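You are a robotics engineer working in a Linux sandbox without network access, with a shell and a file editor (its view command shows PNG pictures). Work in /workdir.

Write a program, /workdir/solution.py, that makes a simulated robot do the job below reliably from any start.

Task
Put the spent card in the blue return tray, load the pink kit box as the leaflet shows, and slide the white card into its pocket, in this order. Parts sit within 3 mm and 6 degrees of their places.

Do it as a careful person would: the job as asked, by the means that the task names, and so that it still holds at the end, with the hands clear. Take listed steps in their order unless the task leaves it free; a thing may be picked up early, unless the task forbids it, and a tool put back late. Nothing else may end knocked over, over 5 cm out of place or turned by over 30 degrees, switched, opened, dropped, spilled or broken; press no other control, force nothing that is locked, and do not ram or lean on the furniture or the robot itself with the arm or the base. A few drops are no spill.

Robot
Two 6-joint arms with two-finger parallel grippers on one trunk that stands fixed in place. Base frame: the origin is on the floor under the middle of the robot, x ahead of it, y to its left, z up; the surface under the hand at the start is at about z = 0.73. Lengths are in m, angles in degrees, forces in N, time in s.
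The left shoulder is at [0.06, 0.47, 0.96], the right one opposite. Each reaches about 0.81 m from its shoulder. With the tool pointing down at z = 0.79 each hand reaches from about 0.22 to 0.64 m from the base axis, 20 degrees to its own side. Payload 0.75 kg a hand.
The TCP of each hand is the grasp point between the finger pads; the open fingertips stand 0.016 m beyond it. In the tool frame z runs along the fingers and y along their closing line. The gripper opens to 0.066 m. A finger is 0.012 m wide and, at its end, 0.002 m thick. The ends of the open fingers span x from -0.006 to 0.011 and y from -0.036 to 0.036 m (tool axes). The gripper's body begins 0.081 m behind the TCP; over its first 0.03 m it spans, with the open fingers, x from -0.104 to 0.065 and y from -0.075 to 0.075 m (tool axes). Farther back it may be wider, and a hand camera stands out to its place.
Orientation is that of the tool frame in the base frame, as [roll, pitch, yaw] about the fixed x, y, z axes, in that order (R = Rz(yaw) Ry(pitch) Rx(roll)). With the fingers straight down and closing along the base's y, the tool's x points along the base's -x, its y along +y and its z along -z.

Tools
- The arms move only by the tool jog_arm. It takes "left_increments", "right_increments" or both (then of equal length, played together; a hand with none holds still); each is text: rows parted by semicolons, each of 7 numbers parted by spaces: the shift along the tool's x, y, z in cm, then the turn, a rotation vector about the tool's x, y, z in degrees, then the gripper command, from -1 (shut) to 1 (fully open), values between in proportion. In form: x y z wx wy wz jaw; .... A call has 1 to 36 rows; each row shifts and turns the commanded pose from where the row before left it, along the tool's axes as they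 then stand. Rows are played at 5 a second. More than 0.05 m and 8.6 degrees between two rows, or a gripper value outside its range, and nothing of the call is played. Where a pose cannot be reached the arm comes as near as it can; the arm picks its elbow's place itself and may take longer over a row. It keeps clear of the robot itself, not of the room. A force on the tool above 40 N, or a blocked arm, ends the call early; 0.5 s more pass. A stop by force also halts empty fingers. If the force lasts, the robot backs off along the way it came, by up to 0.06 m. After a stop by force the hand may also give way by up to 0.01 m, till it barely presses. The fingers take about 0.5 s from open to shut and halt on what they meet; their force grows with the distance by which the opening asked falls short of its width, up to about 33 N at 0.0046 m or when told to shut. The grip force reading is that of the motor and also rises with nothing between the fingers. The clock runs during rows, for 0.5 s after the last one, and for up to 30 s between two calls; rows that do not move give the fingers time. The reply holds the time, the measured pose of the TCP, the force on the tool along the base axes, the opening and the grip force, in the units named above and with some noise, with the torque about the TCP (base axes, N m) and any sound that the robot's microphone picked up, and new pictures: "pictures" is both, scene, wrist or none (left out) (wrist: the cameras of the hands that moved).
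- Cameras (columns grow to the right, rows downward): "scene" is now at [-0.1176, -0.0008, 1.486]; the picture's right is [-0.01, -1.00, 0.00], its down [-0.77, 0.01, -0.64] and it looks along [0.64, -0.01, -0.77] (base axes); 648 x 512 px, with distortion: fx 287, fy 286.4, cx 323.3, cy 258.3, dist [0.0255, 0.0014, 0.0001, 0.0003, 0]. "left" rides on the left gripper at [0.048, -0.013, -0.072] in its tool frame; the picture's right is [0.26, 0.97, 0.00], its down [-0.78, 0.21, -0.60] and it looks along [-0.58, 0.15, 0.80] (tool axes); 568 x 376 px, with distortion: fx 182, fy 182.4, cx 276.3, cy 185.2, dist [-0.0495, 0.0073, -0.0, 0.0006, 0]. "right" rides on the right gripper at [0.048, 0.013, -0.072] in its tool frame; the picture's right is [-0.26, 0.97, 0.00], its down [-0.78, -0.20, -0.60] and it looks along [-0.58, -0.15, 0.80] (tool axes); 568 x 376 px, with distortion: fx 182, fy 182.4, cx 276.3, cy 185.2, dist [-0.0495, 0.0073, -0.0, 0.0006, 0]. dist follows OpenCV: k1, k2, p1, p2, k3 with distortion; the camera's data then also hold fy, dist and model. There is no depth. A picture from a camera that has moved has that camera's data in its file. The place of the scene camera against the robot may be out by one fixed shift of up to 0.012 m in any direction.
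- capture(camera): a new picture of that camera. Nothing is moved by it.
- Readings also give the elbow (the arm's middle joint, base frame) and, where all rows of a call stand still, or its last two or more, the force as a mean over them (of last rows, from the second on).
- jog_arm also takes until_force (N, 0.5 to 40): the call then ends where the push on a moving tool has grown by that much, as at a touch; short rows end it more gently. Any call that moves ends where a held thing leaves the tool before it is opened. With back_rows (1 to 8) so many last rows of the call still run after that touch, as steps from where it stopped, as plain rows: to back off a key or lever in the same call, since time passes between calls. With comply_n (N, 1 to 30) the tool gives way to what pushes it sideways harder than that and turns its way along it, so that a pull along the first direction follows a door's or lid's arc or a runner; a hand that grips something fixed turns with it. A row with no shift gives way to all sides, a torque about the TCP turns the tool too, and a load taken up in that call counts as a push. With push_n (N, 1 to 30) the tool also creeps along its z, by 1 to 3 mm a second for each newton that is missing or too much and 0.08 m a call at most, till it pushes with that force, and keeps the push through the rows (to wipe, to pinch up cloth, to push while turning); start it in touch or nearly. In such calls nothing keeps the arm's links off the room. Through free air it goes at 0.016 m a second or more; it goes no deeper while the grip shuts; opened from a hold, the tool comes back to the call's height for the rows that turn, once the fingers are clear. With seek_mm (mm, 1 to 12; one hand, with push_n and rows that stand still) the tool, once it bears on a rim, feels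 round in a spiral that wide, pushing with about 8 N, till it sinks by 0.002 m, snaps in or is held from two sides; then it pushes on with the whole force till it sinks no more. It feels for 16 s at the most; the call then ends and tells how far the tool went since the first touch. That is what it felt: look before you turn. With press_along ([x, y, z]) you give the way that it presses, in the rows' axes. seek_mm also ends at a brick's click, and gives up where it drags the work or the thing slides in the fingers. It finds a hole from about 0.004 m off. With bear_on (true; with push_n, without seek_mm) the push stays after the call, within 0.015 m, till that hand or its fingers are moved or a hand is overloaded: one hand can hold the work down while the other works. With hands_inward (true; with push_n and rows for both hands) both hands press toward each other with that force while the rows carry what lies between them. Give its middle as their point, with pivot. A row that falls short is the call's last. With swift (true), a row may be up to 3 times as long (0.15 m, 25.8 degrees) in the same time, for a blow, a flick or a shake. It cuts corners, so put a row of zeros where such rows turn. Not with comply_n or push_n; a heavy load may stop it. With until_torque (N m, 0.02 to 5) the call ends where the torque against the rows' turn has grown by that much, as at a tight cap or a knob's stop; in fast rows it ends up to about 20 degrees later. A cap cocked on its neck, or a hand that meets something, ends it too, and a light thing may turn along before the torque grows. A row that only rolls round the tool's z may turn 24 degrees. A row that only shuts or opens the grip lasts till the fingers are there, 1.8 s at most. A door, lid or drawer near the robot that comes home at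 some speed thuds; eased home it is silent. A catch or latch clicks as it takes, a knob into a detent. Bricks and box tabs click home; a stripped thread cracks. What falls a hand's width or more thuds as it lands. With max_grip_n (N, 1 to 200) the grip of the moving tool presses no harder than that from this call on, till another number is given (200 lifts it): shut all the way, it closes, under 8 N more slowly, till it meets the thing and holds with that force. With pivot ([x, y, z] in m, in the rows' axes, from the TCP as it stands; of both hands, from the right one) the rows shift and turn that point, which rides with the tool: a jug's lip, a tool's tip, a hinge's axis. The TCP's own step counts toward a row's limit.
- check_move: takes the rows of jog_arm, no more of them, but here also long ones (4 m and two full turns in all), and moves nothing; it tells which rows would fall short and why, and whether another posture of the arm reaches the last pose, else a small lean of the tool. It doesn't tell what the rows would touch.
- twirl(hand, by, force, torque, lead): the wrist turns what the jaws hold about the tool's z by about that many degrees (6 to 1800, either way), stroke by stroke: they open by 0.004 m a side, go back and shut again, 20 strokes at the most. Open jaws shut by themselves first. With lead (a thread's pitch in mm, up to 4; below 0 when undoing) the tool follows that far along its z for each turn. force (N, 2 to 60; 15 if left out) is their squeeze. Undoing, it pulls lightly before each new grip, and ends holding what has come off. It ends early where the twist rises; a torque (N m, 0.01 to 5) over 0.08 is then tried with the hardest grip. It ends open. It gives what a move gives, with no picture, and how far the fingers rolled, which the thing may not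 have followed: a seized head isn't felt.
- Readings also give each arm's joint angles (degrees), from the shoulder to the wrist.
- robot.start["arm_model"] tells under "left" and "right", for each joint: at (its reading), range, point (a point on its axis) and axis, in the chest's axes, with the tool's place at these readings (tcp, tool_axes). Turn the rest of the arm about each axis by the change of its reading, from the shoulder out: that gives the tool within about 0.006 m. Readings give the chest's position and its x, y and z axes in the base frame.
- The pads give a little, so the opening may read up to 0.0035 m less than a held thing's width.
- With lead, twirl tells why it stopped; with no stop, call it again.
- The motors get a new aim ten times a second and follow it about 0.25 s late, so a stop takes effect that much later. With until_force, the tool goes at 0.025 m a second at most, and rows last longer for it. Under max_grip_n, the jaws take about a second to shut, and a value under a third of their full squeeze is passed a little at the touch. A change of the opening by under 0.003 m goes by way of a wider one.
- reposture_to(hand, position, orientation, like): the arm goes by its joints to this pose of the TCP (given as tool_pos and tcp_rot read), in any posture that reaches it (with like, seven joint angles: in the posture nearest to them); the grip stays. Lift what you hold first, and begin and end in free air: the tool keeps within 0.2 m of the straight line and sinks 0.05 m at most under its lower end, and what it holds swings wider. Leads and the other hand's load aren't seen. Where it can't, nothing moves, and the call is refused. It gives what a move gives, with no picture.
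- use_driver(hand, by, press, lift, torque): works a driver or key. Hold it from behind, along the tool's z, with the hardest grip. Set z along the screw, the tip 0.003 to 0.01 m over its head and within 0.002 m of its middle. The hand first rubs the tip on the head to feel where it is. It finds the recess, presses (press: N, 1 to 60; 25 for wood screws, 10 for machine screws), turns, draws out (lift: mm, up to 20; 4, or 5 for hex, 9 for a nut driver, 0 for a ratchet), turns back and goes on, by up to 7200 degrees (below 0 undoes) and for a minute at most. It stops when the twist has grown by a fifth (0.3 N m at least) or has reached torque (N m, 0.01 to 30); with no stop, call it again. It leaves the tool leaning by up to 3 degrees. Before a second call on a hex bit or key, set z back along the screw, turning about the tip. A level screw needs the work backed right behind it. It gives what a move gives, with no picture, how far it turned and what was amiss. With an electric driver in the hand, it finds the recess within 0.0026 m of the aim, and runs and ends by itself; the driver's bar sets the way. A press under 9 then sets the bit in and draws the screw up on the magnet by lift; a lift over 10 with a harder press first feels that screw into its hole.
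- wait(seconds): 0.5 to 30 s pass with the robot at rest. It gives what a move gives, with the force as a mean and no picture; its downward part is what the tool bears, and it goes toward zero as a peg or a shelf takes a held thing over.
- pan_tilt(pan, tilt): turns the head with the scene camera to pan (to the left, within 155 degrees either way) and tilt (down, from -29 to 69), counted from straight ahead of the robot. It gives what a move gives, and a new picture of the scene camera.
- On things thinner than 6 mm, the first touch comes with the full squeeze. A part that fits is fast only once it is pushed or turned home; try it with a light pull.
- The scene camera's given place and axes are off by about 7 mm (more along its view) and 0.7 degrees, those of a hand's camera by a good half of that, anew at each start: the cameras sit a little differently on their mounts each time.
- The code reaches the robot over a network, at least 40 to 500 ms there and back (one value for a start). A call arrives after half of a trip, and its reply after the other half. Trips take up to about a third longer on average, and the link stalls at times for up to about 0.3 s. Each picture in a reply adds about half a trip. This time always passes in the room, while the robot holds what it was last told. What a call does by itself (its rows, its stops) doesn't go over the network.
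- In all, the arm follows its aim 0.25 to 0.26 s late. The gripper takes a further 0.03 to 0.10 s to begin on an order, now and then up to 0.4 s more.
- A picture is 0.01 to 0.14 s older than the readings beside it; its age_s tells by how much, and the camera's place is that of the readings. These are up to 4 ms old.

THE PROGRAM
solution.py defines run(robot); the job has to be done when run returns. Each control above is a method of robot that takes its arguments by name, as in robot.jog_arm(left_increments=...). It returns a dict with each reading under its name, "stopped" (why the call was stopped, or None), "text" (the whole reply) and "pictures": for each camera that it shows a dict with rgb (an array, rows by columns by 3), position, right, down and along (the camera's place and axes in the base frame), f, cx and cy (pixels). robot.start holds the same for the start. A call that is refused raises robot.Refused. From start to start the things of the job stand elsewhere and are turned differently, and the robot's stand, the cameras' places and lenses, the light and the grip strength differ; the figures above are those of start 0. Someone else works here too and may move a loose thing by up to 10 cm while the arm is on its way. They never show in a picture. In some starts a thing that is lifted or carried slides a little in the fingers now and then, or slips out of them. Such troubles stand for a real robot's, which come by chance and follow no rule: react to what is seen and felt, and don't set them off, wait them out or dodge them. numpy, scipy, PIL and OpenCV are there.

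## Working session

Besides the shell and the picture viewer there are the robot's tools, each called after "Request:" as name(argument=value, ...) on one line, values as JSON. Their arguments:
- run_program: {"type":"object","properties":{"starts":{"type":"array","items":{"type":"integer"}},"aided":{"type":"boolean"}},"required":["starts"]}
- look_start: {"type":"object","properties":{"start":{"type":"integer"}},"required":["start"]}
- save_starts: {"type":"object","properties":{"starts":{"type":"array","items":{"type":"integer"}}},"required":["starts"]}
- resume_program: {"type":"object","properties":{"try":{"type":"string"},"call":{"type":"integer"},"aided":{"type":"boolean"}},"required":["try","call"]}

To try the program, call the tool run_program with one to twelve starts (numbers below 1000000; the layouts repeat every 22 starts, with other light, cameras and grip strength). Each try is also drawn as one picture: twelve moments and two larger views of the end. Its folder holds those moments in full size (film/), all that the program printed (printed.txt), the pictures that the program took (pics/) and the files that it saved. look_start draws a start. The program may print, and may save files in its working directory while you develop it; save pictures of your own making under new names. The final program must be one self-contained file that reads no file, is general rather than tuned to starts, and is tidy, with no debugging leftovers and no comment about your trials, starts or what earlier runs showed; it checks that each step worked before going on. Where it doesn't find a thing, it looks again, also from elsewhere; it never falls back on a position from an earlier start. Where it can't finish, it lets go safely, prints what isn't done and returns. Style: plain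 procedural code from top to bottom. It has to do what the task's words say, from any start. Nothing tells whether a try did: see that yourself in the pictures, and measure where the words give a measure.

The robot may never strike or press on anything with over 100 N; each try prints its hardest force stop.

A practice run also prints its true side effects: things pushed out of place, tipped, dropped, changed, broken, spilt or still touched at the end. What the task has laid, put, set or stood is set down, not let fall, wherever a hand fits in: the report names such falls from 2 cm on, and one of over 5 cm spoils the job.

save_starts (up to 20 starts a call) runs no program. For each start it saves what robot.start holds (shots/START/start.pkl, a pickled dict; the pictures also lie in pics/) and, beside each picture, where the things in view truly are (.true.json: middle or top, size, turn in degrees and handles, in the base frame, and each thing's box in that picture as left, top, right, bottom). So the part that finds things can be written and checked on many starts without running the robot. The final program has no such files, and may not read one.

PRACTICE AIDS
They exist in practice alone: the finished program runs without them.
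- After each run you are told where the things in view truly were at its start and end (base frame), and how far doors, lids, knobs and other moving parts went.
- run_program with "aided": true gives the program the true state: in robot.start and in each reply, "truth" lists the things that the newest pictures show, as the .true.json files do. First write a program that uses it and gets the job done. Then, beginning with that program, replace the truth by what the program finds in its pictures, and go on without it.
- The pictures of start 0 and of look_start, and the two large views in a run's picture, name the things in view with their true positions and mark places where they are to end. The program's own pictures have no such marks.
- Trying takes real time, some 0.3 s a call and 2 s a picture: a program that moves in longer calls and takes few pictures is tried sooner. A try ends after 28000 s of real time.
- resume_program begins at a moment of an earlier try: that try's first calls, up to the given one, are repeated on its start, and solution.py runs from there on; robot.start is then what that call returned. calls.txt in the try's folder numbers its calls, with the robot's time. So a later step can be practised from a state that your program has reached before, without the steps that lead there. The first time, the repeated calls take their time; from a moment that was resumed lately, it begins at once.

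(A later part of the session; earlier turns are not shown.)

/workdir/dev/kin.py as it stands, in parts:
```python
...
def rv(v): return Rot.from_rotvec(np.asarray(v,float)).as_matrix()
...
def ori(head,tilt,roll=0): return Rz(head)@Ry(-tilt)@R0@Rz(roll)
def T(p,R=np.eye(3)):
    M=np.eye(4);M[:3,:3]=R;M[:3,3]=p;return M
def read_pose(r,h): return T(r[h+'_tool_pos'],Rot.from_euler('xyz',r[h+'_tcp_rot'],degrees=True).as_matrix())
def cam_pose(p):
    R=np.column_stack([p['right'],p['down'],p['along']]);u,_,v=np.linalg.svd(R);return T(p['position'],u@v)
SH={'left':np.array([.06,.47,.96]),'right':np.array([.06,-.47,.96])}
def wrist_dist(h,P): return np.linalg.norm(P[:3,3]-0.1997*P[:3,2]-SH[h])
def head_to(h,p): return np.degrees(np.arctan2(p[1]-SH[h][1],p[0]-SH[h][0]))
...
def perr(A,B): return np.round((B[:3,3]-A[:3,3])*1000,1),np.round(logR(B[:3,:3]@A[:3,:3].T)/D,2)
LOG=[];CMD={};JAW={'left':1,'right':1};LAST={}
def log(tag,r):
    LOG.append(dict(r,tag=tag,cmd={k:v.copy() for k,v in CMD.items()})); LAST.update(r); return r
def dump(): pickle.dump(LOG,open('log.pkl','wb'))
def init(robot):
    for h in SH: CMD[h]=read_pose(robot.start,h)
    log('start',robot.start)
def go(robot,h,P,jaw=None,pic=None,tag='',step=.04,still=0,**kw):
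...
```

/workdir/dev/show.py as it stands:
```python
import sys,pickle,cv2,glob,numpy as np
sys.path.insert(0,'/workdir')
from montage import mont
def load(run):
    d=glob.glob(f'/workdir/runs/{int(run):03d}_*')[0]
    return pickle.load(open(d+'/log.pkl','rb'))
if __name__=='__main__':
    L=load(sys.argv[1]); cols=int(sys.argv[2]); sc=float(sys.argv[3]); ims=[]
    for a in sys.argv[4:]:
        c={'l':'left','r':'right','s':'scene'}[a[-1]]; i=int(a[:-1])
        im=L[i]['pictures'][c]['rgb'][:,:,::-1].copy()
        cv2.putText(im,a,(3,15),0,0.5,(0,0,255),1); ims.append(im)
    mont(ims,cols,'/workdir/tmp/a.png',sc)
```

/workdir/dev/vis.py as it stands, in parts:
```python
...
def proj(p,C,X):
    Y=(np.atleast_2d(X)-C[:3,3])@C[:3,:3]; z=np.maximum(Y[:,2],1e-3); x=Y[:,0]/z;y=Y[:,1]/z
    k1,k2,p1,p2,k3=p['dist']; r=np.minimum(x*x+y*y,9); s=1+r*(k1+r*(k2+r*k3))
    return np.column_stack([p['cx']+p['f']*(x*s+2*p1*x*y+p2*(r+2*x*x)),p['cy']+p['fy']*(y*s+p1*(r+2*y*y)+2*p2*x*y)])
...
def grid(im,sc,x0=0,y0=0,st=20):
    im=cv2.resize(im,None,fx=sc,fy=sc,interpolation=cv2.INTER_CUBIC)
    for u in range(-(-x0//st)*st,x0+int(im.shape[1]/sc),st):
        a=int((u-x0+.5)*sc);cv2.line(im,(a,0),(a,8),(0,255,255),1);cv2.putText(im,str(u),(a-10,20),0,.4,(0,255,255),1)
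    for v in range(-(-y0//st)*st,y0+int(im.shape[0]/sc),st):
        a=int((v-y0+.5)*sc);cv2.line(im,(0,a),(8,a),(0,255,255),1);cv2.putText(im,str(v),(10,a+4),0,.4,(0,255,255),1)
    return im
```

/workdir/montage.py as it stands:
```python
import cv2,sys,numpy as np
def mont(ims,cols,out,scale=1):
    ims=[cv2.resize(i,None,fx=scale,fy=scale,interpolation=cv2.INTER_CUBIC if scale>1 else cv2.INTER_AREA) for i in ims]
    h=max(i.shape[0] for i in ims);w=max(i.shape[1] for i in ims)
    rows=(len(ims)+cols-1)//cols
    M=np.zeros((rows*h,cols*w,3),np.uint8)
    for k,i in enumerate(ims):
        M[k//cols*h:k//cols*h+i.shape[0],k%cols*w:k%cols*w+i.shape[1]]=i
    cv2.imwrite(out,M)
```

View /workdir/tmp/a.png

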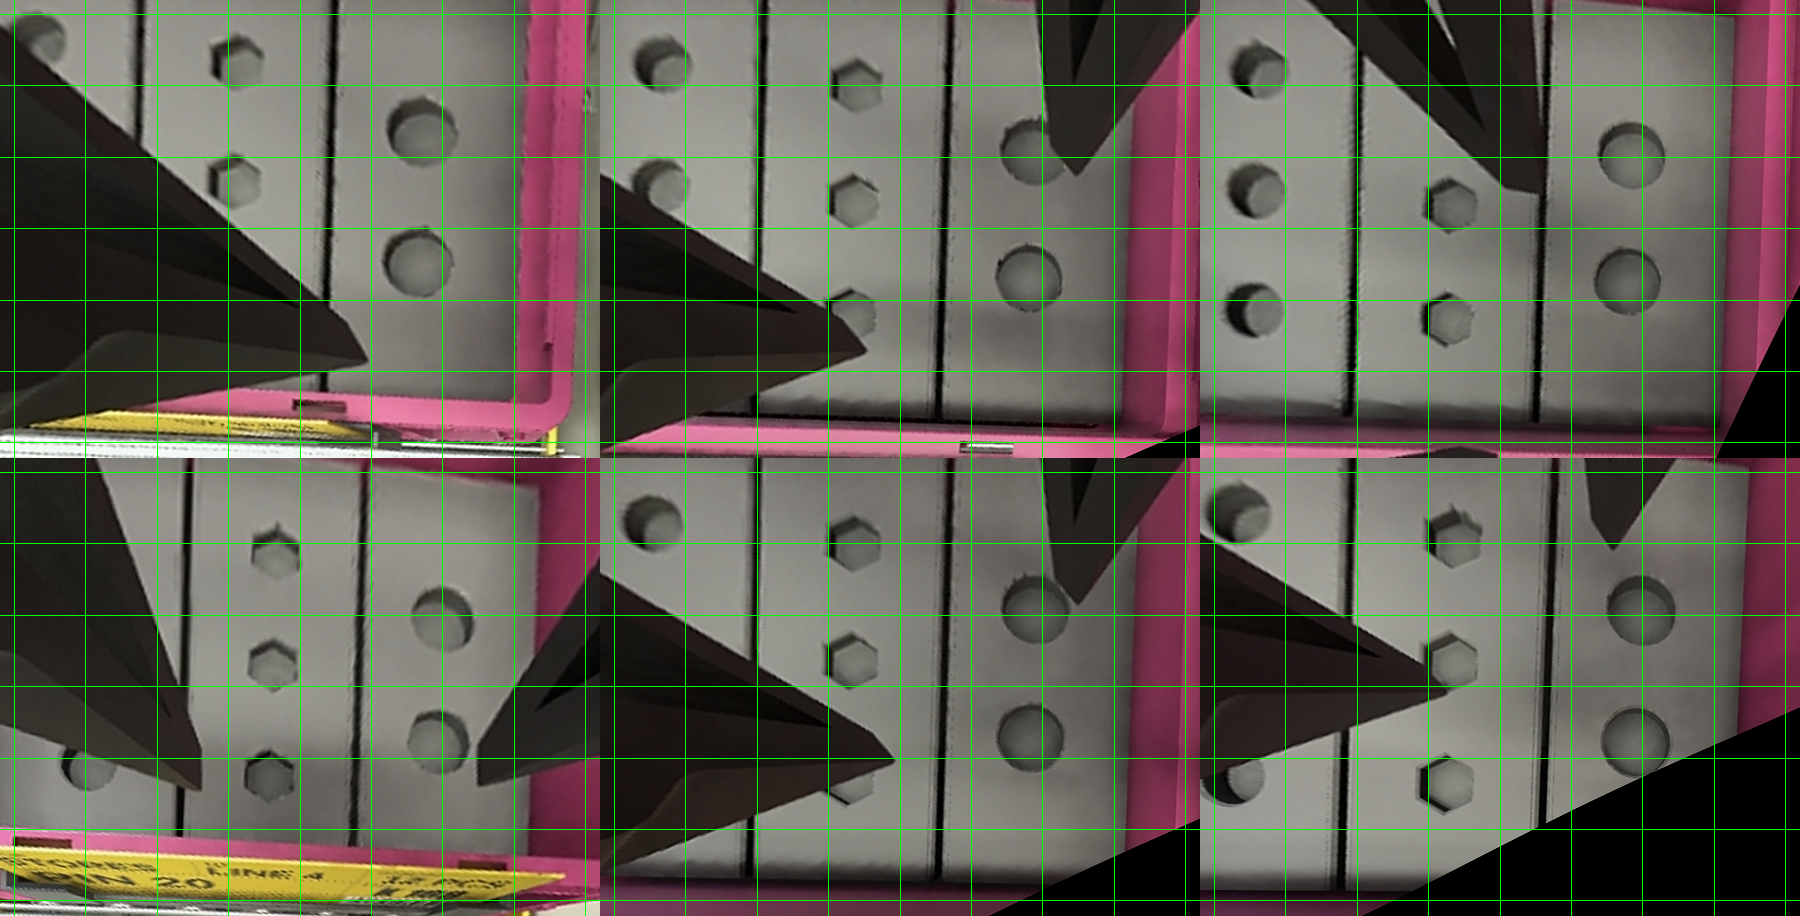

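```bash
cd /workdir; cat > tmp/t.py <<'E'
import sys; sys.path.insert(0,'/workdir/dev')
from vis import *
L=load(4)
N=dict(hf=(.075,0),hm=(0,0),hn=(-.075,0),pf=(.075,.122),pm=(0,.122),pn=(-.075,.122),bf=(.041,-.114),bn=(-.041,-.114))
A={4:dict(hf=(237,62),hm=(235,182),bf=(422,131),bn=(418,262),pf=(38,40)),5:dict(hf=(856,86),hm=(854,201),bn=(1029,278),pf=(662,64),pm=(660,186)),
6:dict(pf=(1259,69),pm=(1256,190),pn=(1253,310),hm=(1450,205),hn=(1447,319),bf=(1631,155),bn=(1627,282)),7:dict(hf=(275,552),hm=(272,664),hn=(269,775),bf=(442,620),bn=(438,742)),
8:dict(hf=(854,543),hm=(851,660),pf=(652,522),bf=(1035,609),bn=(1030,737)),9:dict(hf=(1454,538),hm=(1450,661),hn=(1446,784),pf=(1238,514),bf=(1641,610),bn=(1635,742))}
from scipy.optimize import least_squares
out={};ims=[]
for i,a in A.items():
    p=L[i]['pictures']['right'];C=cam_pose(p)
    X=np.array([[.52+.16-(v%458)*.0007,-.05+.21-(u%600)*.0007,.81] for u,v in a.values()]);uv=proj(p,C,X)
    W=np.array([[.52+N[k][0],-.05+N[k][1],.82] for k in a])
    f=lambda x:T(C[:3,3]+x[:3],rv(x[3:])@C[:3,:3])
    s=least_squares(lambda x:(proj(p,f(x),W)-uv).ravel(),np.zeros(6))
    print(i,np.round(s.x[:3]*1e3,1),np.round(s.x[3:]/D,1),np.round(np.abs(s.fun).max(),2));out[i]=f(s.x)
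    if i in(5,6,7,8):
        im=cv2.resize(p['rgb'][:,:,::-1],None,fx=3,fy=3,interpolation=cv2.INTER_CUBIC)
        for hx,hy,z in((.1485,.198,.917),(.1325,.173,.82),(.1325,.182,.917)):
            t=np.linspace(-1,1,60)[:,None]
            for s_ in(1,-1):
                for X in(np.hstack([t*hx,t*0+s_*hy,t*0+z]),np.hstack([t*0+s_*hx,t*hy,t*0+z])):
                    for u in proj(p,out[i],X+[.52,-.05,0]): cv2.circle(im,tuple(int(v) for v in np.clip((u+.5)*3,-99,9999)),2,(0,255,0),-1)
        ims.append(im)
pickle.dump(out,open('tmp/init4.pkl','wb'));mont(ims,2,'tmp/a.png',.55)
E
python3 tmp/t.py
```

```text
4 [  7.  -23.1  -6.7] [-2.   1.8  3.1] 1.13
5 [  5.5 -18.7  -1.1] [-2.4  1.5  3. ] 1.53
6 [  7.9 -19.1  -0.5] [-2.3  1.6  3.2] 1.08
7 [ -8.9  -2.6 -13.8] [-5.4 -1.6  1.9] 0.68
8 [ -0.  -15.5  -7.8] [-2.7  0.2  2.7] 1.12
9 [  3.3 -13.8  -7.5] [-3.1  1.   3. ] 1.29
```

View /workdir/tmp/a.png

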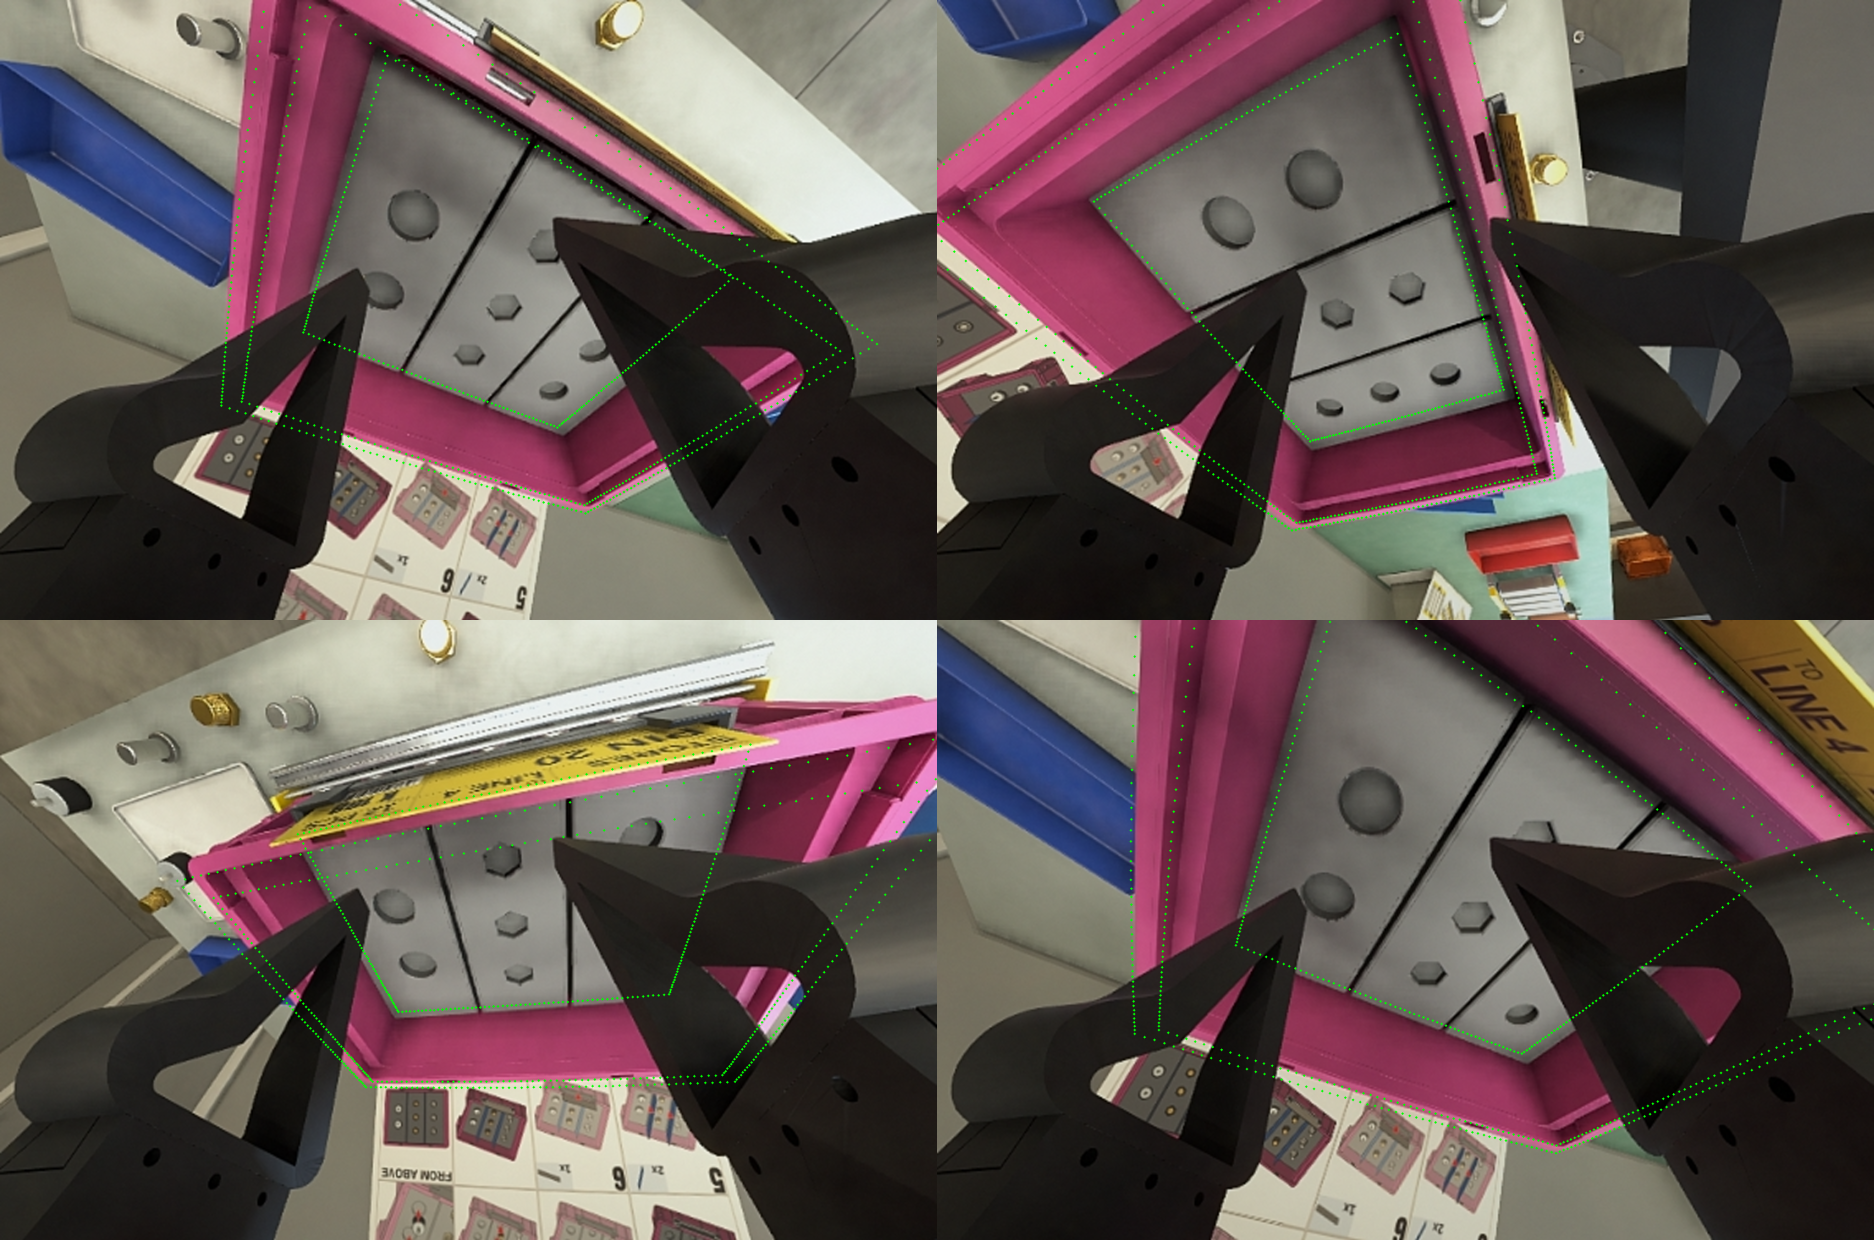

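```bash
cd /workdir; cat > tmp/t.py <<'E'
import sys; sys.path.insert(0,'/workdir/dev')
from vis import *
L=load(4)
g=lambda im:(255*(im/255.)**.5).astype(np.uint8)
a=grid(g(L[10]['pictures']['right']['rgb'][110:376,:,::-1]),3,0,110)
b=grid(g(L[17]['pictures']['right']['rgb'][130:376,:,::-1]),3,0,130)
cv2.imwrite('tmp/a.png',np.vstack([a,b]))
for s in range(0,6):
    d=pickle.load(open(f'shots/{s}/start.pkl','rb'))
    for h in SH:
        M=np.linalg.inv(read_pose(d,h))@cam_pose(d['pictures'][h]); p=d['pictures'][h]
        print(s,h,np.round(M[:3,3],4),np.round(M[:3,:3].T.ravel(),3),p['cx'],p['cy'],p['fy'],p['dist'][:2])
E
python3 tmp/t.py
```

```text
0 left [ 0.0486 -0.0134 -0.072 ] [ 0.256  0.967 -0.    -0.776  0.206 -0.596 -0.576  0.153  0.803] 276.3 185.2 182.4 [-0.0495  0.0073]
0 right [ 0.0488  0.0128 -0.0727] [-0.256  0.967  0.    -0.776 -0.205 -0.596 -0.576 -0.153  0.803] 276.3 185.2 182.4 [-0.0495  0.0073]
1 left [ 0.0492 -0.012  -0.0719] [ 0.255  0.967  0.001 -0.775  0.205 -0.598 -0.578  0.152  0.802] 276.3 185.2 182.4 [-0.0495  0.0073]
1 right [ 0.0475  0.0134 -0.0732] [-0.256  0.967 -0.    -0.776 -0.206 -0.597 -0.577 -0.153  0.803] 276.3 185.2 182.4 [-0.0495  0.0073]
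2 left [ 0.0491 -0.0132 -0.0722] [ 0.256  0.967  0.    -0.776  0.206 -0.597 -0.577  0.153  0.803] 276.3 185.2 182.4 [-0.0495  0.0073]
2 right [ 0.0481  0.0129 -0.0719] [-0.255  0.967 -0.    -0.776 -0.205 -0.596 -0.577 -0.152  0.803] 276.3 185.2 182.4 [-0.0495  0.0073]
3 left [ 0.0467 -0.0129 -0.07  ] [ 0.256  0.967 -0.    -0.776  0.206 -0.596 -0.576  0.153  0.803] 276.3 185.2 182.4 [-0.0495  0.0073]
3 right [ 0.0491  0.0128 -0.073 ] [-0.257  0.966  0.    -0.776 -0.206 -0.596 -0.576 -0.153  0.803] 276.3 185.2 182.4 [-0.0495  0.0073]
4 left [ 0.0492 -0.0134 -0.0722] [ 0.255  0.967 -0.001 -0.776  0.204 -0.597 -0.577  0.153  0.802] 276.3 185.2 182.4 [-0.0495  0.0073]
4 right [ 0.049   0.0136 -0.0732] [-0.256  0.967 -0.002 -0.776 -0.207 -0.596 -0.577 -0.151  0.803] 276.3 185.2 182.4 [-0.0495  0.0073]
5 left [ 0.046  -0.0111 -0.0689] [ 0.255  0.967  0.    -0.775  0.205 -0.597 -0.578  0.152  0.802] 276.3 185.2 182.4 [-0.0495  0.0073]
5 right [ 0.0475  0.0128 -0.073 ] [-0.257  0.967 -0.002 -0.776 -0.207 -0.596 -0.576 -0.152  0.803] 276.3 185.2 182.4 [-0.0495  0.0073]
```

View /workdir/tmp/a.png

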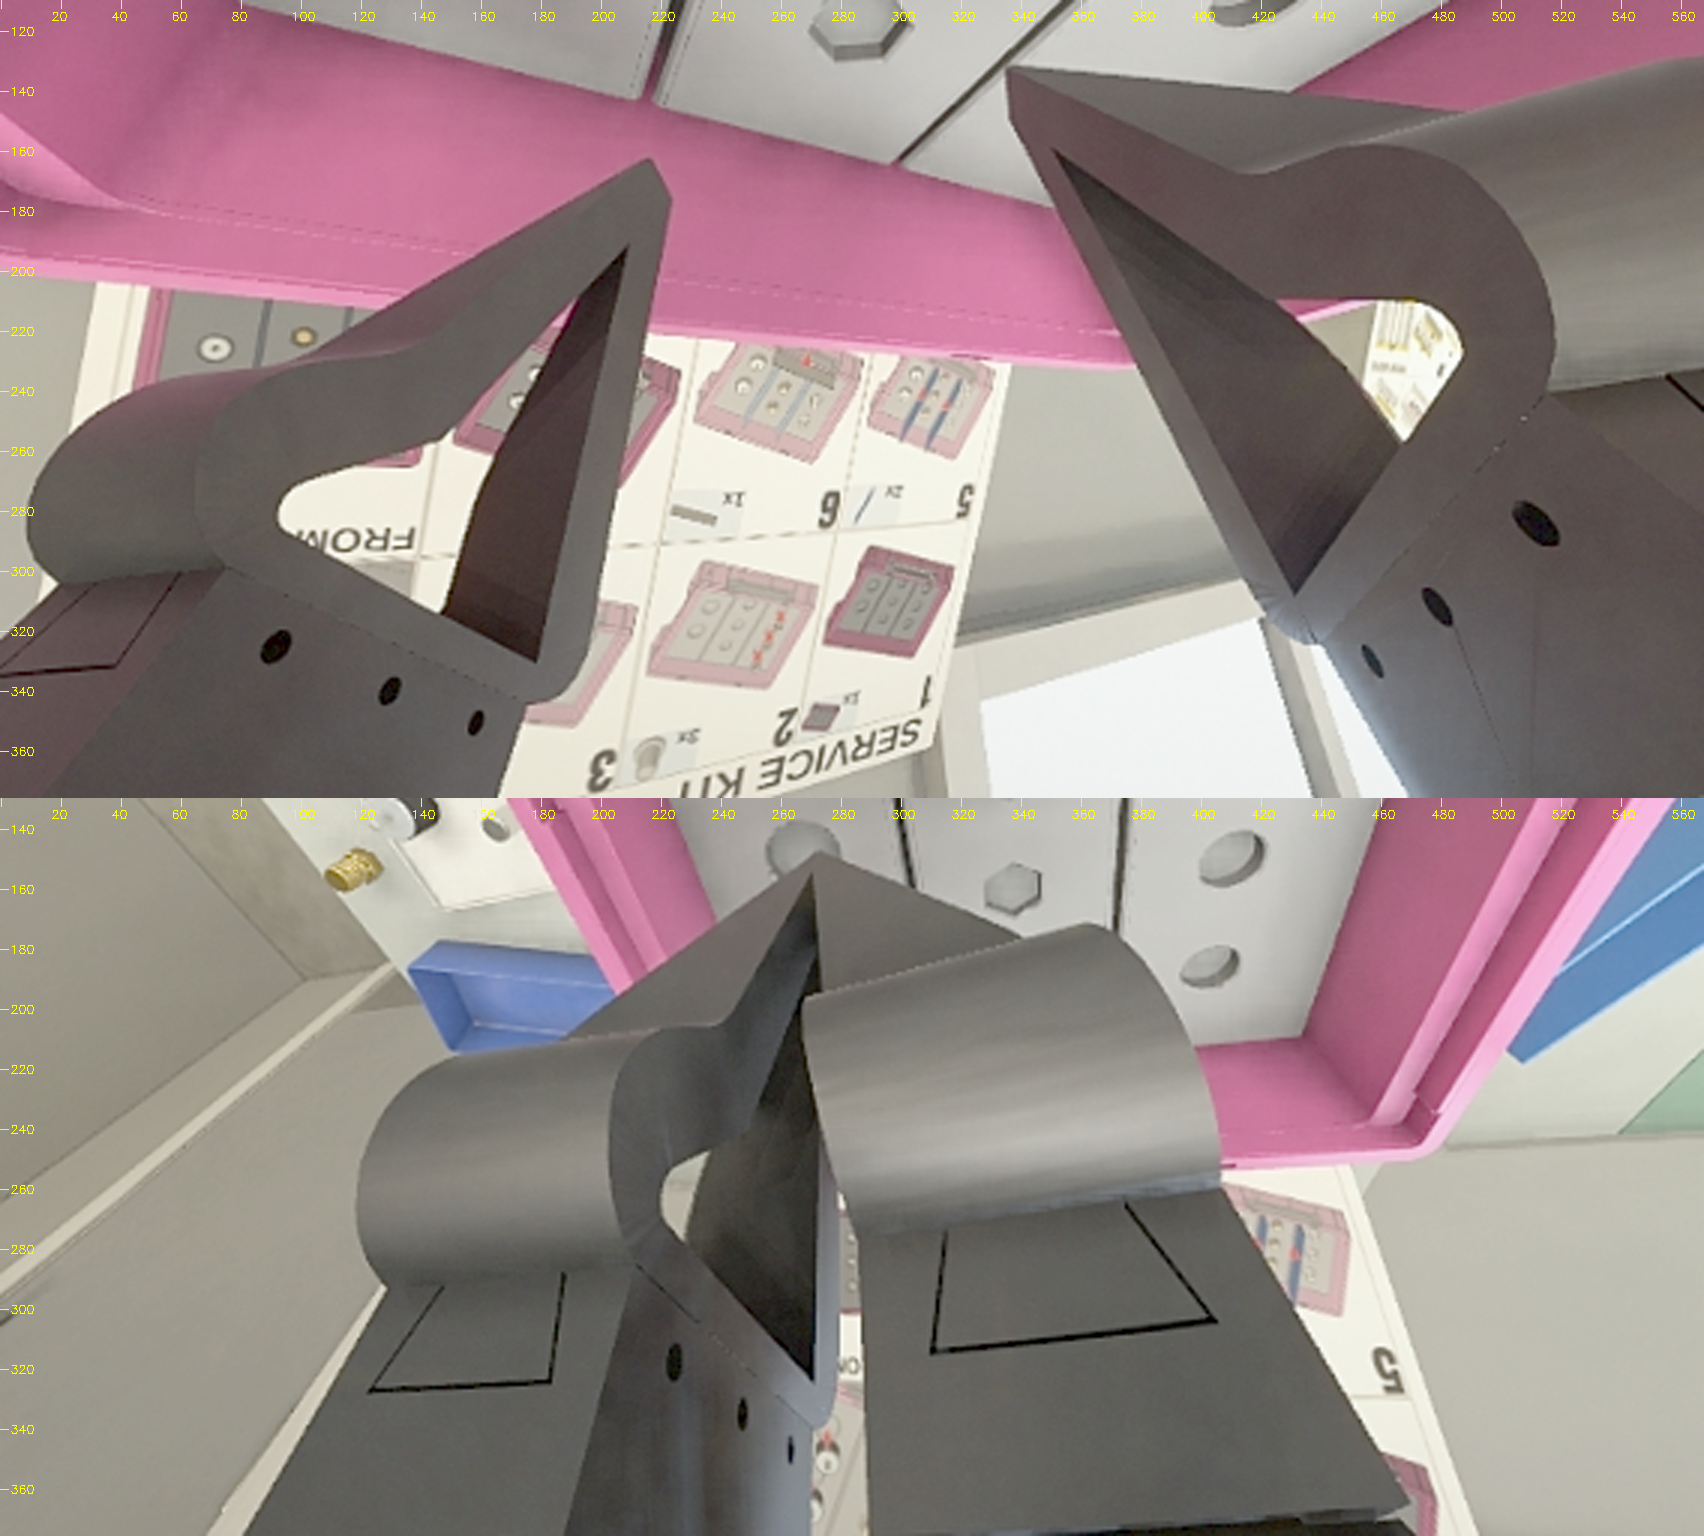

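```bash
cd /workdir; cat > tmp/t.py <<'E'
import sys; sys.path.insert(0,'/workdir/dev')
from vis import *
ims=[]
for s in range(0,12):
    d=pickle.load(open(f'shots/{s}/start.pkl','rb'));h='right';p=d['pictures'][h]
    M=np.linalg.inv(read_pose(d,h))@cam_pose(p)
    im=cv2.resize(p['rgb'][115:200,195:365,::-1],None,fx=3,fy=3,interpolation=cv2.INTER_CUBIC)
    for u in proj(p,M,[[x,y,.016] for x in(-.006,.006) for y in(-.033,.033)]): cv2.circle(im,tuple(int(v) for v in (u-[195,115]+.5)*3),2,(0,255,0),-1)
    for u in [(216,163),(336,132)]: cv2.circle(im,tuple(int(v) for v in (np.array(u)-[195,115]+.5)*3),2,(0,0,255),-1)
    ims.append(im)
mont(ims,3,'tmp/a.png',1)
E
python3 tmp/t.py
```

```text
(no output)
```

View /workdir/tmp/a.png

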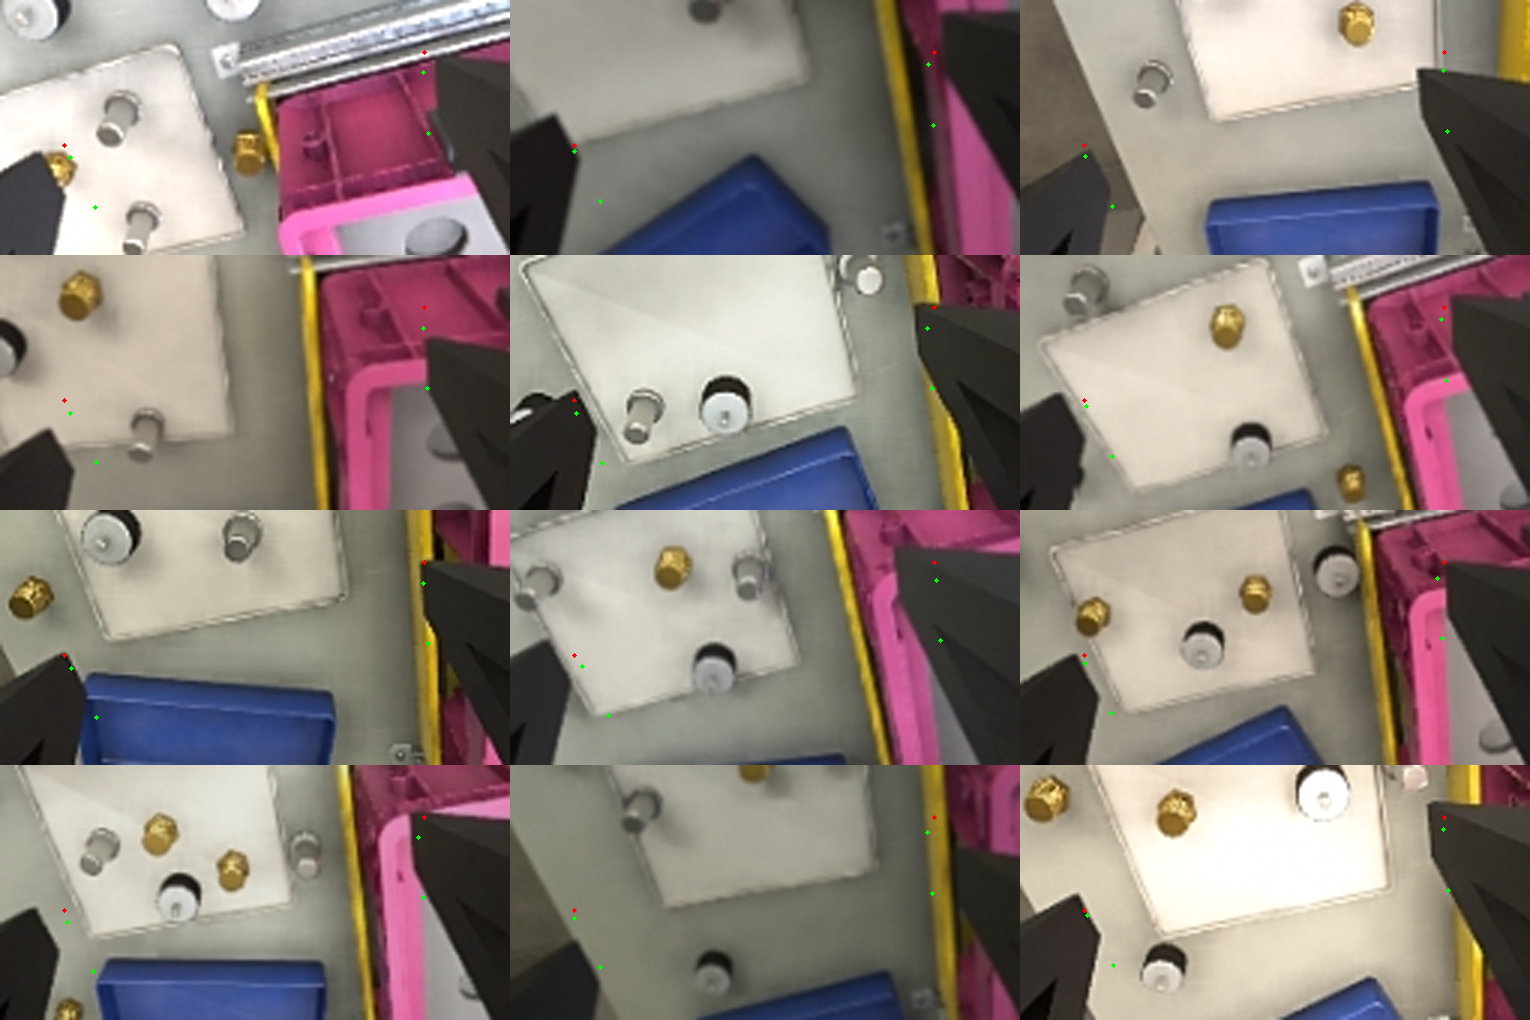

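```bash
cd /workdir; cat >> dev/kin.py <<'E'
TOOL=np.array([[0,0,1.],[0,1,0],[-1,0,0]])
def rot(ax,a):
    c,s=np.cos(a),np.sin(a)
    return np.array([[[1,0,0],[0,c,-s],[0,s,c]],[[c,0,s],[0,1,0],[-s,0,c]],[[c,-s,0],[s,c,0],[0,0,1]]][ax],float)
UP=np.array([.05955,0,.3]);FORE=.3;HAND=.1997
def chain(h,q):
    R1=rot(2,q[0]);R2=R1@rot(1,q[1]);e=SH[h]+R2@UP;R3=R2@rot(1,q[2]-np.pi/2);w=e+R3[:,0]*FORE
    R4=R3@rot(0,q[3]);R5=R4@rot(1,q[4]);R6=R5@rot(0,q[5])
    return T(w+R6[:,0]*HAND,R6@TOOL),np.array([SH[h],SH[h],e,w,w,w]),np.array([R1[:,2],R2[:,1],R3[:,1],R4[:,0],R5[:,1],R6[:,0]])
def fk(h,q): return chain(h,q)[0]
def ik(h,P,flip=False):
    w=P[:3,3]-HAND*P[:3,2]-SH[h];a1=np.arctan2(w[1],w[0]);r=np.hypot(w[0],w[1]);d=np.hypot(r,w[2]);u=np.hypot(UP[0],UP[2]);o=np.arctan2(UP[0],UP[2])
    c=(d*d-u*u-FORE**2)/(2*u*FORE)
    if abs(c)>1:return None
    b=np.arccos(c);a2=np.arctan2(r,w[2])-np.arctan2(FORE*np.sin(b),u+FORE*np.cos(b))-o;a3=b+o
    M=(rot(2,a1)@rot(1,a2+a3-np.pi/2)).T@P[:3,:3]@TOOL.T
    s=-1 if flip else 1
    return np.array([a1,a2,a3,np.arctan2(s*M[1,0],-s*M[2,0]),s*np.arccos(np.clip(M[0,0],-1,1)),np.arctan2(s*M[0,1],s*M[0,2])])
def read_q(r,h):
    j=np.array(r[h+'_joint angles'])[[0,1,3,4,5,6]]*D
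    return j*np.array([-1,1,1,-1,1,-1]) if h=='left' else j
E
cat > tmp/t.py <<'E'
import sys; sys.path.insert(0,'/workdir/dev')
from vis import *
np.set_printoptions(suppress=True,linewidth=200,precision=2)
L=load(4)
for i,r in enumerate(L):
    h='left' if i in(18,19,20,21) else 'right'
    q=read_q(r,h);P=read_pose(r,h);qc=ik(h,r['cmd'][h])
    print(i,q/D,*perr(fk(h,q),P),'| q-cmd',(ik(h,P)-qc)/D)
E
python3 tmp/t.py
cat > dev/e2.py <<'E'
def run(robot):
    init(robot)
    rng=np.random.default_rng(int(robot.start['pictures']['scene']['f']*10))
    card=[t for t in robot.start['truth'] if t['name']=='spent card'][0]['centre']
    B=np.array([card[0]+.152,card[1],0]);LOG[0]['B']=B
    try:
        home={'right':T([.33,-.45,1.05],ori(0,0)),'left':T([.33,.45,1.05],ori(0,0))}
        for h in home: go(robot,h,home[h],pic='both' if h=='left' else None,tag='home',still=2)
        for h in home:
            n=0
            while n<26:
                p=B+[rng.uniform(-.2,.03),rng.uniform(-.18,.18),rng.uniform(.99,1.06)]
                P=T(p,ori(head_to(h,p)+rng.uniform(-35,35),rng.uniform(-20,45),rng.uniform(-1,1)**3*100))
                if wrist_dist(h,P)>.595: continue
                look=P[:3,:3]@[-.58,0,.8];v=B+[0,0,.82]-(P@[.048,0,-.072,1])[:3]
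                if look@v/np.linalg.norm(v)<np.cos(42*D): continue
                n+=1
                go(robot,h,P,pic='wrist',tag='view',still=3,jaw=1 if n%4 else rng.uniform(-1,.3))
            go(robot,h,home[h],tag='home',jaw=1)
        if B[1]<-.01:
            for ro in(0,90):
                go(robot,'right',T([.33,-.1,1.03],ori(0,0,ro)),tag='pose',still=2)
                go(robot,'left',T([.33,.08,1.1],ori(-90,55)),jaw=1,pic='both',tag='see',still=2)
    finally: dump()
    print(' \n'*3000)
E
cat dev/kin.py dev/e2.py > solution.py
```

```text
0 [23.9 -1.9 86.3  0.1 96.2 23.7] [-0.2  0.2  0. ] [ 0.05 -0.09 -0.11] | q-cmd [0. 0. 0. 0. 0. 0.]
1 [ -6.   -9.5 103.5   0.4  87.1  -6.2] [0.2 0.2 0.4] [-0.02 -0.15  0.02] | q-cmd [-0.26  1.29 -0.45  0.4   0.1  -0.48]
2 [ -6.1  -9.5 103.5   0.4  87.1  -6.3] [0.  0.4 0.3] [-0.02 -0.15  0.02] | q-cmd [-0.32  1.26 -0.4   0.4   0.08 -0.54]
3 [ -6.1  -9.5 103.5   0.4  87.   -6.3] [-0.4  0.4  0.2] [-0.01 -0.05 -0.08] | q-cmd [-0.32  1.24 -0.36  0.4   0.06 -0.44]
4 [38.2 14.3 78.7  0.  86.9  8.3] [0.1 0.1 0. ] [ 0.04 -0.09 -0.  ] | q-cmd [-0.24 -0.61  0.76 -0.03 -0.35 -0.14]
5 [43.1 31.5 56.2  0.  92.4  3.6] [ 0.1  0.1 -0.1] [-0.07 -0.06 -0.1 ] | q-cmd [-0.27 -0.55  1.52 -0.09 -0.87  0.33]
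6 [ 44.1  31.6  57.2  -0.3  92.3 -35.8] [-0.2  0.2 -0.2] [-0.03  0.01 -0.09] | q-cmd [-0.06  1.45 -0.66 -0.32  0.34  0.14]
7 [52.8 37.4 45.4 -0.5 97.3 52.3] [ 0.2 -0.3  0.1] [-0.02 -0.07 -0.14] | q-cmd [ 0.09 -0.34  0.56 -0.57 -0.15 -0.28]
8 [39.8 37.9 51.2 -0.1 90.6 -0.3] [ 0.  -0.1  0.5] [ 0.07 -0.08 -0.1 ] | q-cmd [ 0.13 -0.49 -0.21 -0.1   0.31  0.12]
9 [39.8 37.8 58.7 -0.3 70.9 -0.2] [ 0.1  0.4 -0.3] [ 0.1  -0.05  0.01] | q-cmd [-0.26  1.87 -0.09 -0.23  0.52 -0.28]
10 [38.6 37.9 62.2 -0.5 50.   0.5] [-0.  -0.4 -0.5] [-0.01 -0.01 -0.  ] | q-cmd [-0.04 -0.19 -0.45 -0.1   0.74 -0.33]
11 [54.1 22.2 72.7 -0.6 86.5 53.7] [ 0.  -0.  -0.5] [-0.12 -0.05 -0.04] | q-cmd [ 0.26  2.2  -1.37 -0.71  0.64 -0.09]
12 [ 54.1  21.6  73.9  -0.5  86.1 -35.7] [-0.4  0.1  0.1] [0.09 0.07 0.05] | q-cmd [ 0.22  1.5  -0.13 -0.39  0.2   0.36]
13 [ 52.9  27.7  65.9  -0.5  86.7 -37.1] [-0.1  0.4  0.5] [ 0.14  0.02 -0.03] | q-cmd [ 0.46 -0.12  0.22 -0.4   0.1   0.49]
14 [ 47.6  31.9  45.3  -0.3 103.   47.3] [-0.   0.1 -0.5] [-0.05 -0.02 -0.03] | q-cmd [ 0.21 -0.28  0.58 -0.35 -0.07 -0.07]
15 [ 38.3  34.7  56.5 -17.5  46.6  25.4] [ 0.4 -0.5  0.1] [ 0.05  0.01 -0.12] | q-cmd [-0.05  0.15 -1.28  0.58  0.98 -0.54]
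16 [ 37.   43.4  44.2 -24.5  37.1  28.8] [ 0.1 -0.4  0. ] [ 0.08  0.03 -0.09] | q-cmd [-0.13  0.17 -0.28  1.05  0.91 -0.93]
17 [ 47.3  34.3  44.   -0.4 103.2  47. ] [-0.1  0.3  0.2] [ 0.06 -0.04 -0.01] | q-cmd [-0.1   2.1  -0.82 -0.38  0.15 -0.39]
18 [-21.1   0.2  92.9 -42.3  73.2  76.6] [ 0.2 -0.3  0.1] [-0.07  0.02  0.03] | q-cmd [-0.36 -0.64  0.33  1.37  0.15 -0.86]
19 [-31.4  14.7  92.1   0.5  73.4 -11.3] [0.2 0.2 0. ] [-0.04 -0.09  0.04] | q-cmd [ 0.07 -0.15  0.49  0.51 -0.24  0.12]
20 [-24.8  28.7  79.4   0.5  72.5   2. ] [ 0.  -0.  -0.3] [ 0.03 -0.04  0.05] | q-cmd [-0.38 -0.45  0.48  0.55  0.55 -0.64]
21 [-27.8  14.7 115.3   0.7  51.5  -1.4] [-0.1 -0.3 -0.3] [ 0.03 -0.    0.03] | q-cmd [ 0.12  1.15  0.12  0.73  0.24 -0.53]
22 [ 22.4  -3.3 116.7   0.   67.5  22.5] [-0.4 -0.1 -0.5] [-0.06  0.07 -0.1 ] | q-cmd [-0.06  1.13  0.04 -0.02 -0.19  0.15]
23 [ 15.7  11.3 122.3   0.2  45.9  15.6] [ 0.4 -0.2  0.5] [ 0.03 -0.16 -0.06] | q-cmd [-0.04 -0.64 -0.72  0.18  0.69 -0.06]
24 [ 2.5 31.6 78.7  0.3 69.9  2.5] [ 0.2 -0.5  0.6] [ 0.03 -0.11 -0.1 ] | q-cmd [ 0.09 -0.33  0.35  0.32  0.07  0.18]
```

Request:
run_program(starts=[6,4], aided=true)

```text
start 6: the program ran to its end; ended at 171 s after 60 calls; force stops 0; side effects: none; picture: runs/005_start6/film.png
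truly, at the start (base frame, m): spent card middle [0.368, -0.05, 0.907], turned -90.0 degrees; blue return tray top [0.623, -0.458, 0.733], turned -105.0 degrees; divider middle [0.584, 0.328, 0.786], turned -117.0 degrees; divider middle [0.561, 0.283, 0.786], turned -117.0 degrees; flanged pin middle [0.442, -0.381, 0.759], turned 11.0 degrees; flanged pin middle [0.293, -0.395, 0.755], turned 101.0 degrees; flanged pin middle [0.306, -0.223, 0.755], turned -144.0 degrees; hex stopper middle [0.282, -0.301, 0.747], turned 166.0 degrees; hex stopper middle [0.458, -0.57, 0.747], turned 86.0 degrees; hex stopper middle [0.287, -0.077, 0.747], turned 70.0 degrees; bump stop middle [0.421, -0.48, 0.757], turned -102.0 degrees; bump stop middle [0.304, -0.568, 0.753], turned -83.0 degrees; order card middle [0.538, 0.238, 0.775], turned -27.0 degrees; scrap tray middle [0.465, 0.775, 0.752], turned -90.0 degrees; picking tray middle [0.42, -0.415, 0.735], turned -90.0 degrees; kit box middle [0.514, -0.05, 0.844], turned -90.0 degrees
truly, at the end (base frame, m): spent card middle [0.368, -0.05, 0.907], turned -90.0 degrees; blue return tray top [0.623, -0.458, 0.733], turned -105.0 degrees; divider middle [0.584, 0.328, 0.786], turned -117.0 degrees; divider middle [0.561, 0.283, 0.786], turned -117.0 degrees; flanged pin middle [0.442, -0.381, 0.759], turned 11.0 degrees; flanged pin middle [0.293, -0.395, 0.755], turned 101.0 degrees; flanged pin middle [0.306, -0.223, 0.755], turned -144.0 degrees; hex stopper middle [0.282, -0.301, 0.747], turned 166.0 degrees; hex stopper middle [0.458, -0.57, 0.747], turned 86.0 degrees; hex stopper middle [0.287, -0.077, 0.747], turned 70.0 degrees; bump stop middle [0.421, -0.48, 0.757], turned -102.0 degrees; bump stop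 middle [0.304, -0.568, 0.753], turned -83.0 degrees; order card middle [0.538, 0.238, 0.775], turned -27.0 degrees; kit box middle [0.514, -0.05, 0.844], turned -90.0 degrees; picking tray middle [0.42, -0.415, 0.735], turned -90.0 degrees

start 4: the program ran to its end; ended at 153 s after 56 calls; force stops 0; side effects: none; picture: runs/005_start4/film.png
truly, at the start (base frame, m): spent card middle [0.418, 0.0, 0.907], turned -90.0 degrees; blue return tray top [0.648, -0.389, 0.733], turned -85.0 degrees; divider middle [0.588, 0.435, 0.786], turned -100.0 degrees; divider middle [0.58, 0.385, 0.786], turned -100.0 degrees; flanged pin middle [0.334, -0.367, 0.755], turned -111.0 degrees; flanged pin middle [0.457, -0.239, 0.755], turned -47.0 degrees; flanged pin middle [0.513, -0.431, 0.759], turned 31.0 degrees; hex stopper middle [0.336, -0.106, 0.747], turned -149.0 degrees; hex stopper middle [0.336, -0.175, 0.747], turned 85.0 degrees; hex stopper middle [0.373, -0.243, 0.747], turned -23.0 degrees; bump stop middle [0.528, -0.365, 0.757], turned -79.0 degrees; bump stop middle [0.494, -0.52, 0.753], turned -121.0 degrees; order card middle [0.571, 0.335, 0.775], turned -10.0 degrees; kit box middle [0.564, 0.0, 0.844], turned -90.0 degrees; picking tray middle [0.47, -0.365, 0.735], turned -90.0 degrees; return tray middle [0.648, -0.389, 0.752], turned -85.0 degrees
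truly, at the end (base frame, m): spent card middle [0.418, 0.0, 0.907], turned -90.0 degrees; blue return tray top [0.648, -0.389, 0.733], turned -85.0 degrees; divider middle [0.588, 0.435, 0.786], turned -100.0 degrees; divider middle [0.58, 0.385, 0.786], turned -100.0 degrees; flanged pin middle [0.334, -0.367, 0.755], turned -111.0 degrees; flanged pin middle [0.457, -0.239, 0.755], turned -47.0 degrees; flanged pin middle [0.513, -0.431, 0.759], turned 31.0 degrees; hex stopper middle [0.336, -0.106, 0.747], turned -149.0 degrees; hex stopper middle [0.336, -0.175, 0.747], turned 85.0 degrees; hex stopper middle [0.373, -0.243, 0.747], turned -23.0 degrees; bump stop middle [0.528, -0.365, 0.757], turned -79.0 degrees; bump stop middle [0.494, -0.52, 0.753], turned -121.0 degrees; order card middle [0.571, 0.335, 0.775], turned -10.0 degrees; picking tray middle [0.47, -0.365, 0.735], turned -90.0 degrees; slotted stand middle [0.58, 0.385, 0.745], turned -100.0 degrees; return tray middle [0.648, -0.389, 0.752], turned -85.0 degrees
```

```bash
cd /workdir; cat > dev/show.py <<'E'
import sys,pickle,cv2,glob,numpy as np
sys.path.insert(0,'/workdir')
from montage import mont
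def rdir(run):
    a=str(run).split('.')
    return sorted(glob.glob(f'/workdir/runs/{int(a[0]):03d}_*'+(f'start{a[1]}' if len(a)>1 else '')))[0]
def load(run): return pickle.load(open(rdir(run)+'/log.pkl','rb'))
if __name__=='__main__':
    L=load(sys.argv[1]); cols=int(sys.argv[2]); sc=float(sys.argv[3]); ims=[]
    for a in sys.argv[4:]:
        c={'l':'left','r':'right','s':'scene'}[a[-1]]; i=int(a[:-1])
        im=L[i]['pictures'][c]['rgb'][:,:,::-1].copy()
        cv2.putText(im,a,(3,15),0,0.5,(0,0,255),1); ims.append(im)
    mont(ims,cols,'/workdir/tmp/a.png',sc)
E
cat > tmp/t.py <<'E'
import sys; sys.path.insert(0,'/workdir/dev')
from vis import *
L=load('5.6');ims=[]
for i,c,box in((58,'left',(170,60,400,376)),(60,'left',(170,60,400,376)),(58,'scene',(290,30,440,240)),(60,'scene',(290,30,440,240))):
    r=L[i];p=r['pictures'][c];P=read_pose(r,'right');C=cam_pose(p);x0,y0,x1,y1=box;s=2.2 if c=='left' else 3.3
    im=cv2.resize((255*(p['rgb'][y0:y1,x0:x1,::-1]/255)**.6).astype(np.uint8),None,fx=s,fy=s,interpolation=cv2.INTER_CUBIC)
    g=np.arange(-.1,.11,.025);zz=np.arange(-.2,.03,.025)
    pts=np.array([[a,0,z] if (i==58)==(c=='left') else [0,a,z] for a in g for z in zz])
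    for u in proj(p,C,pts@P[:3,:3].T+P[:3,3]): cv2.circle(im,tuple(int(v) for v in (u-[x0,y0]+.5)*s),2,(0,255,0),-1)
    ims.append(im)
mont(ims,4,'tmp/a.png',1)
E
python3 tmp/t.py
```

```text
(no output)
```

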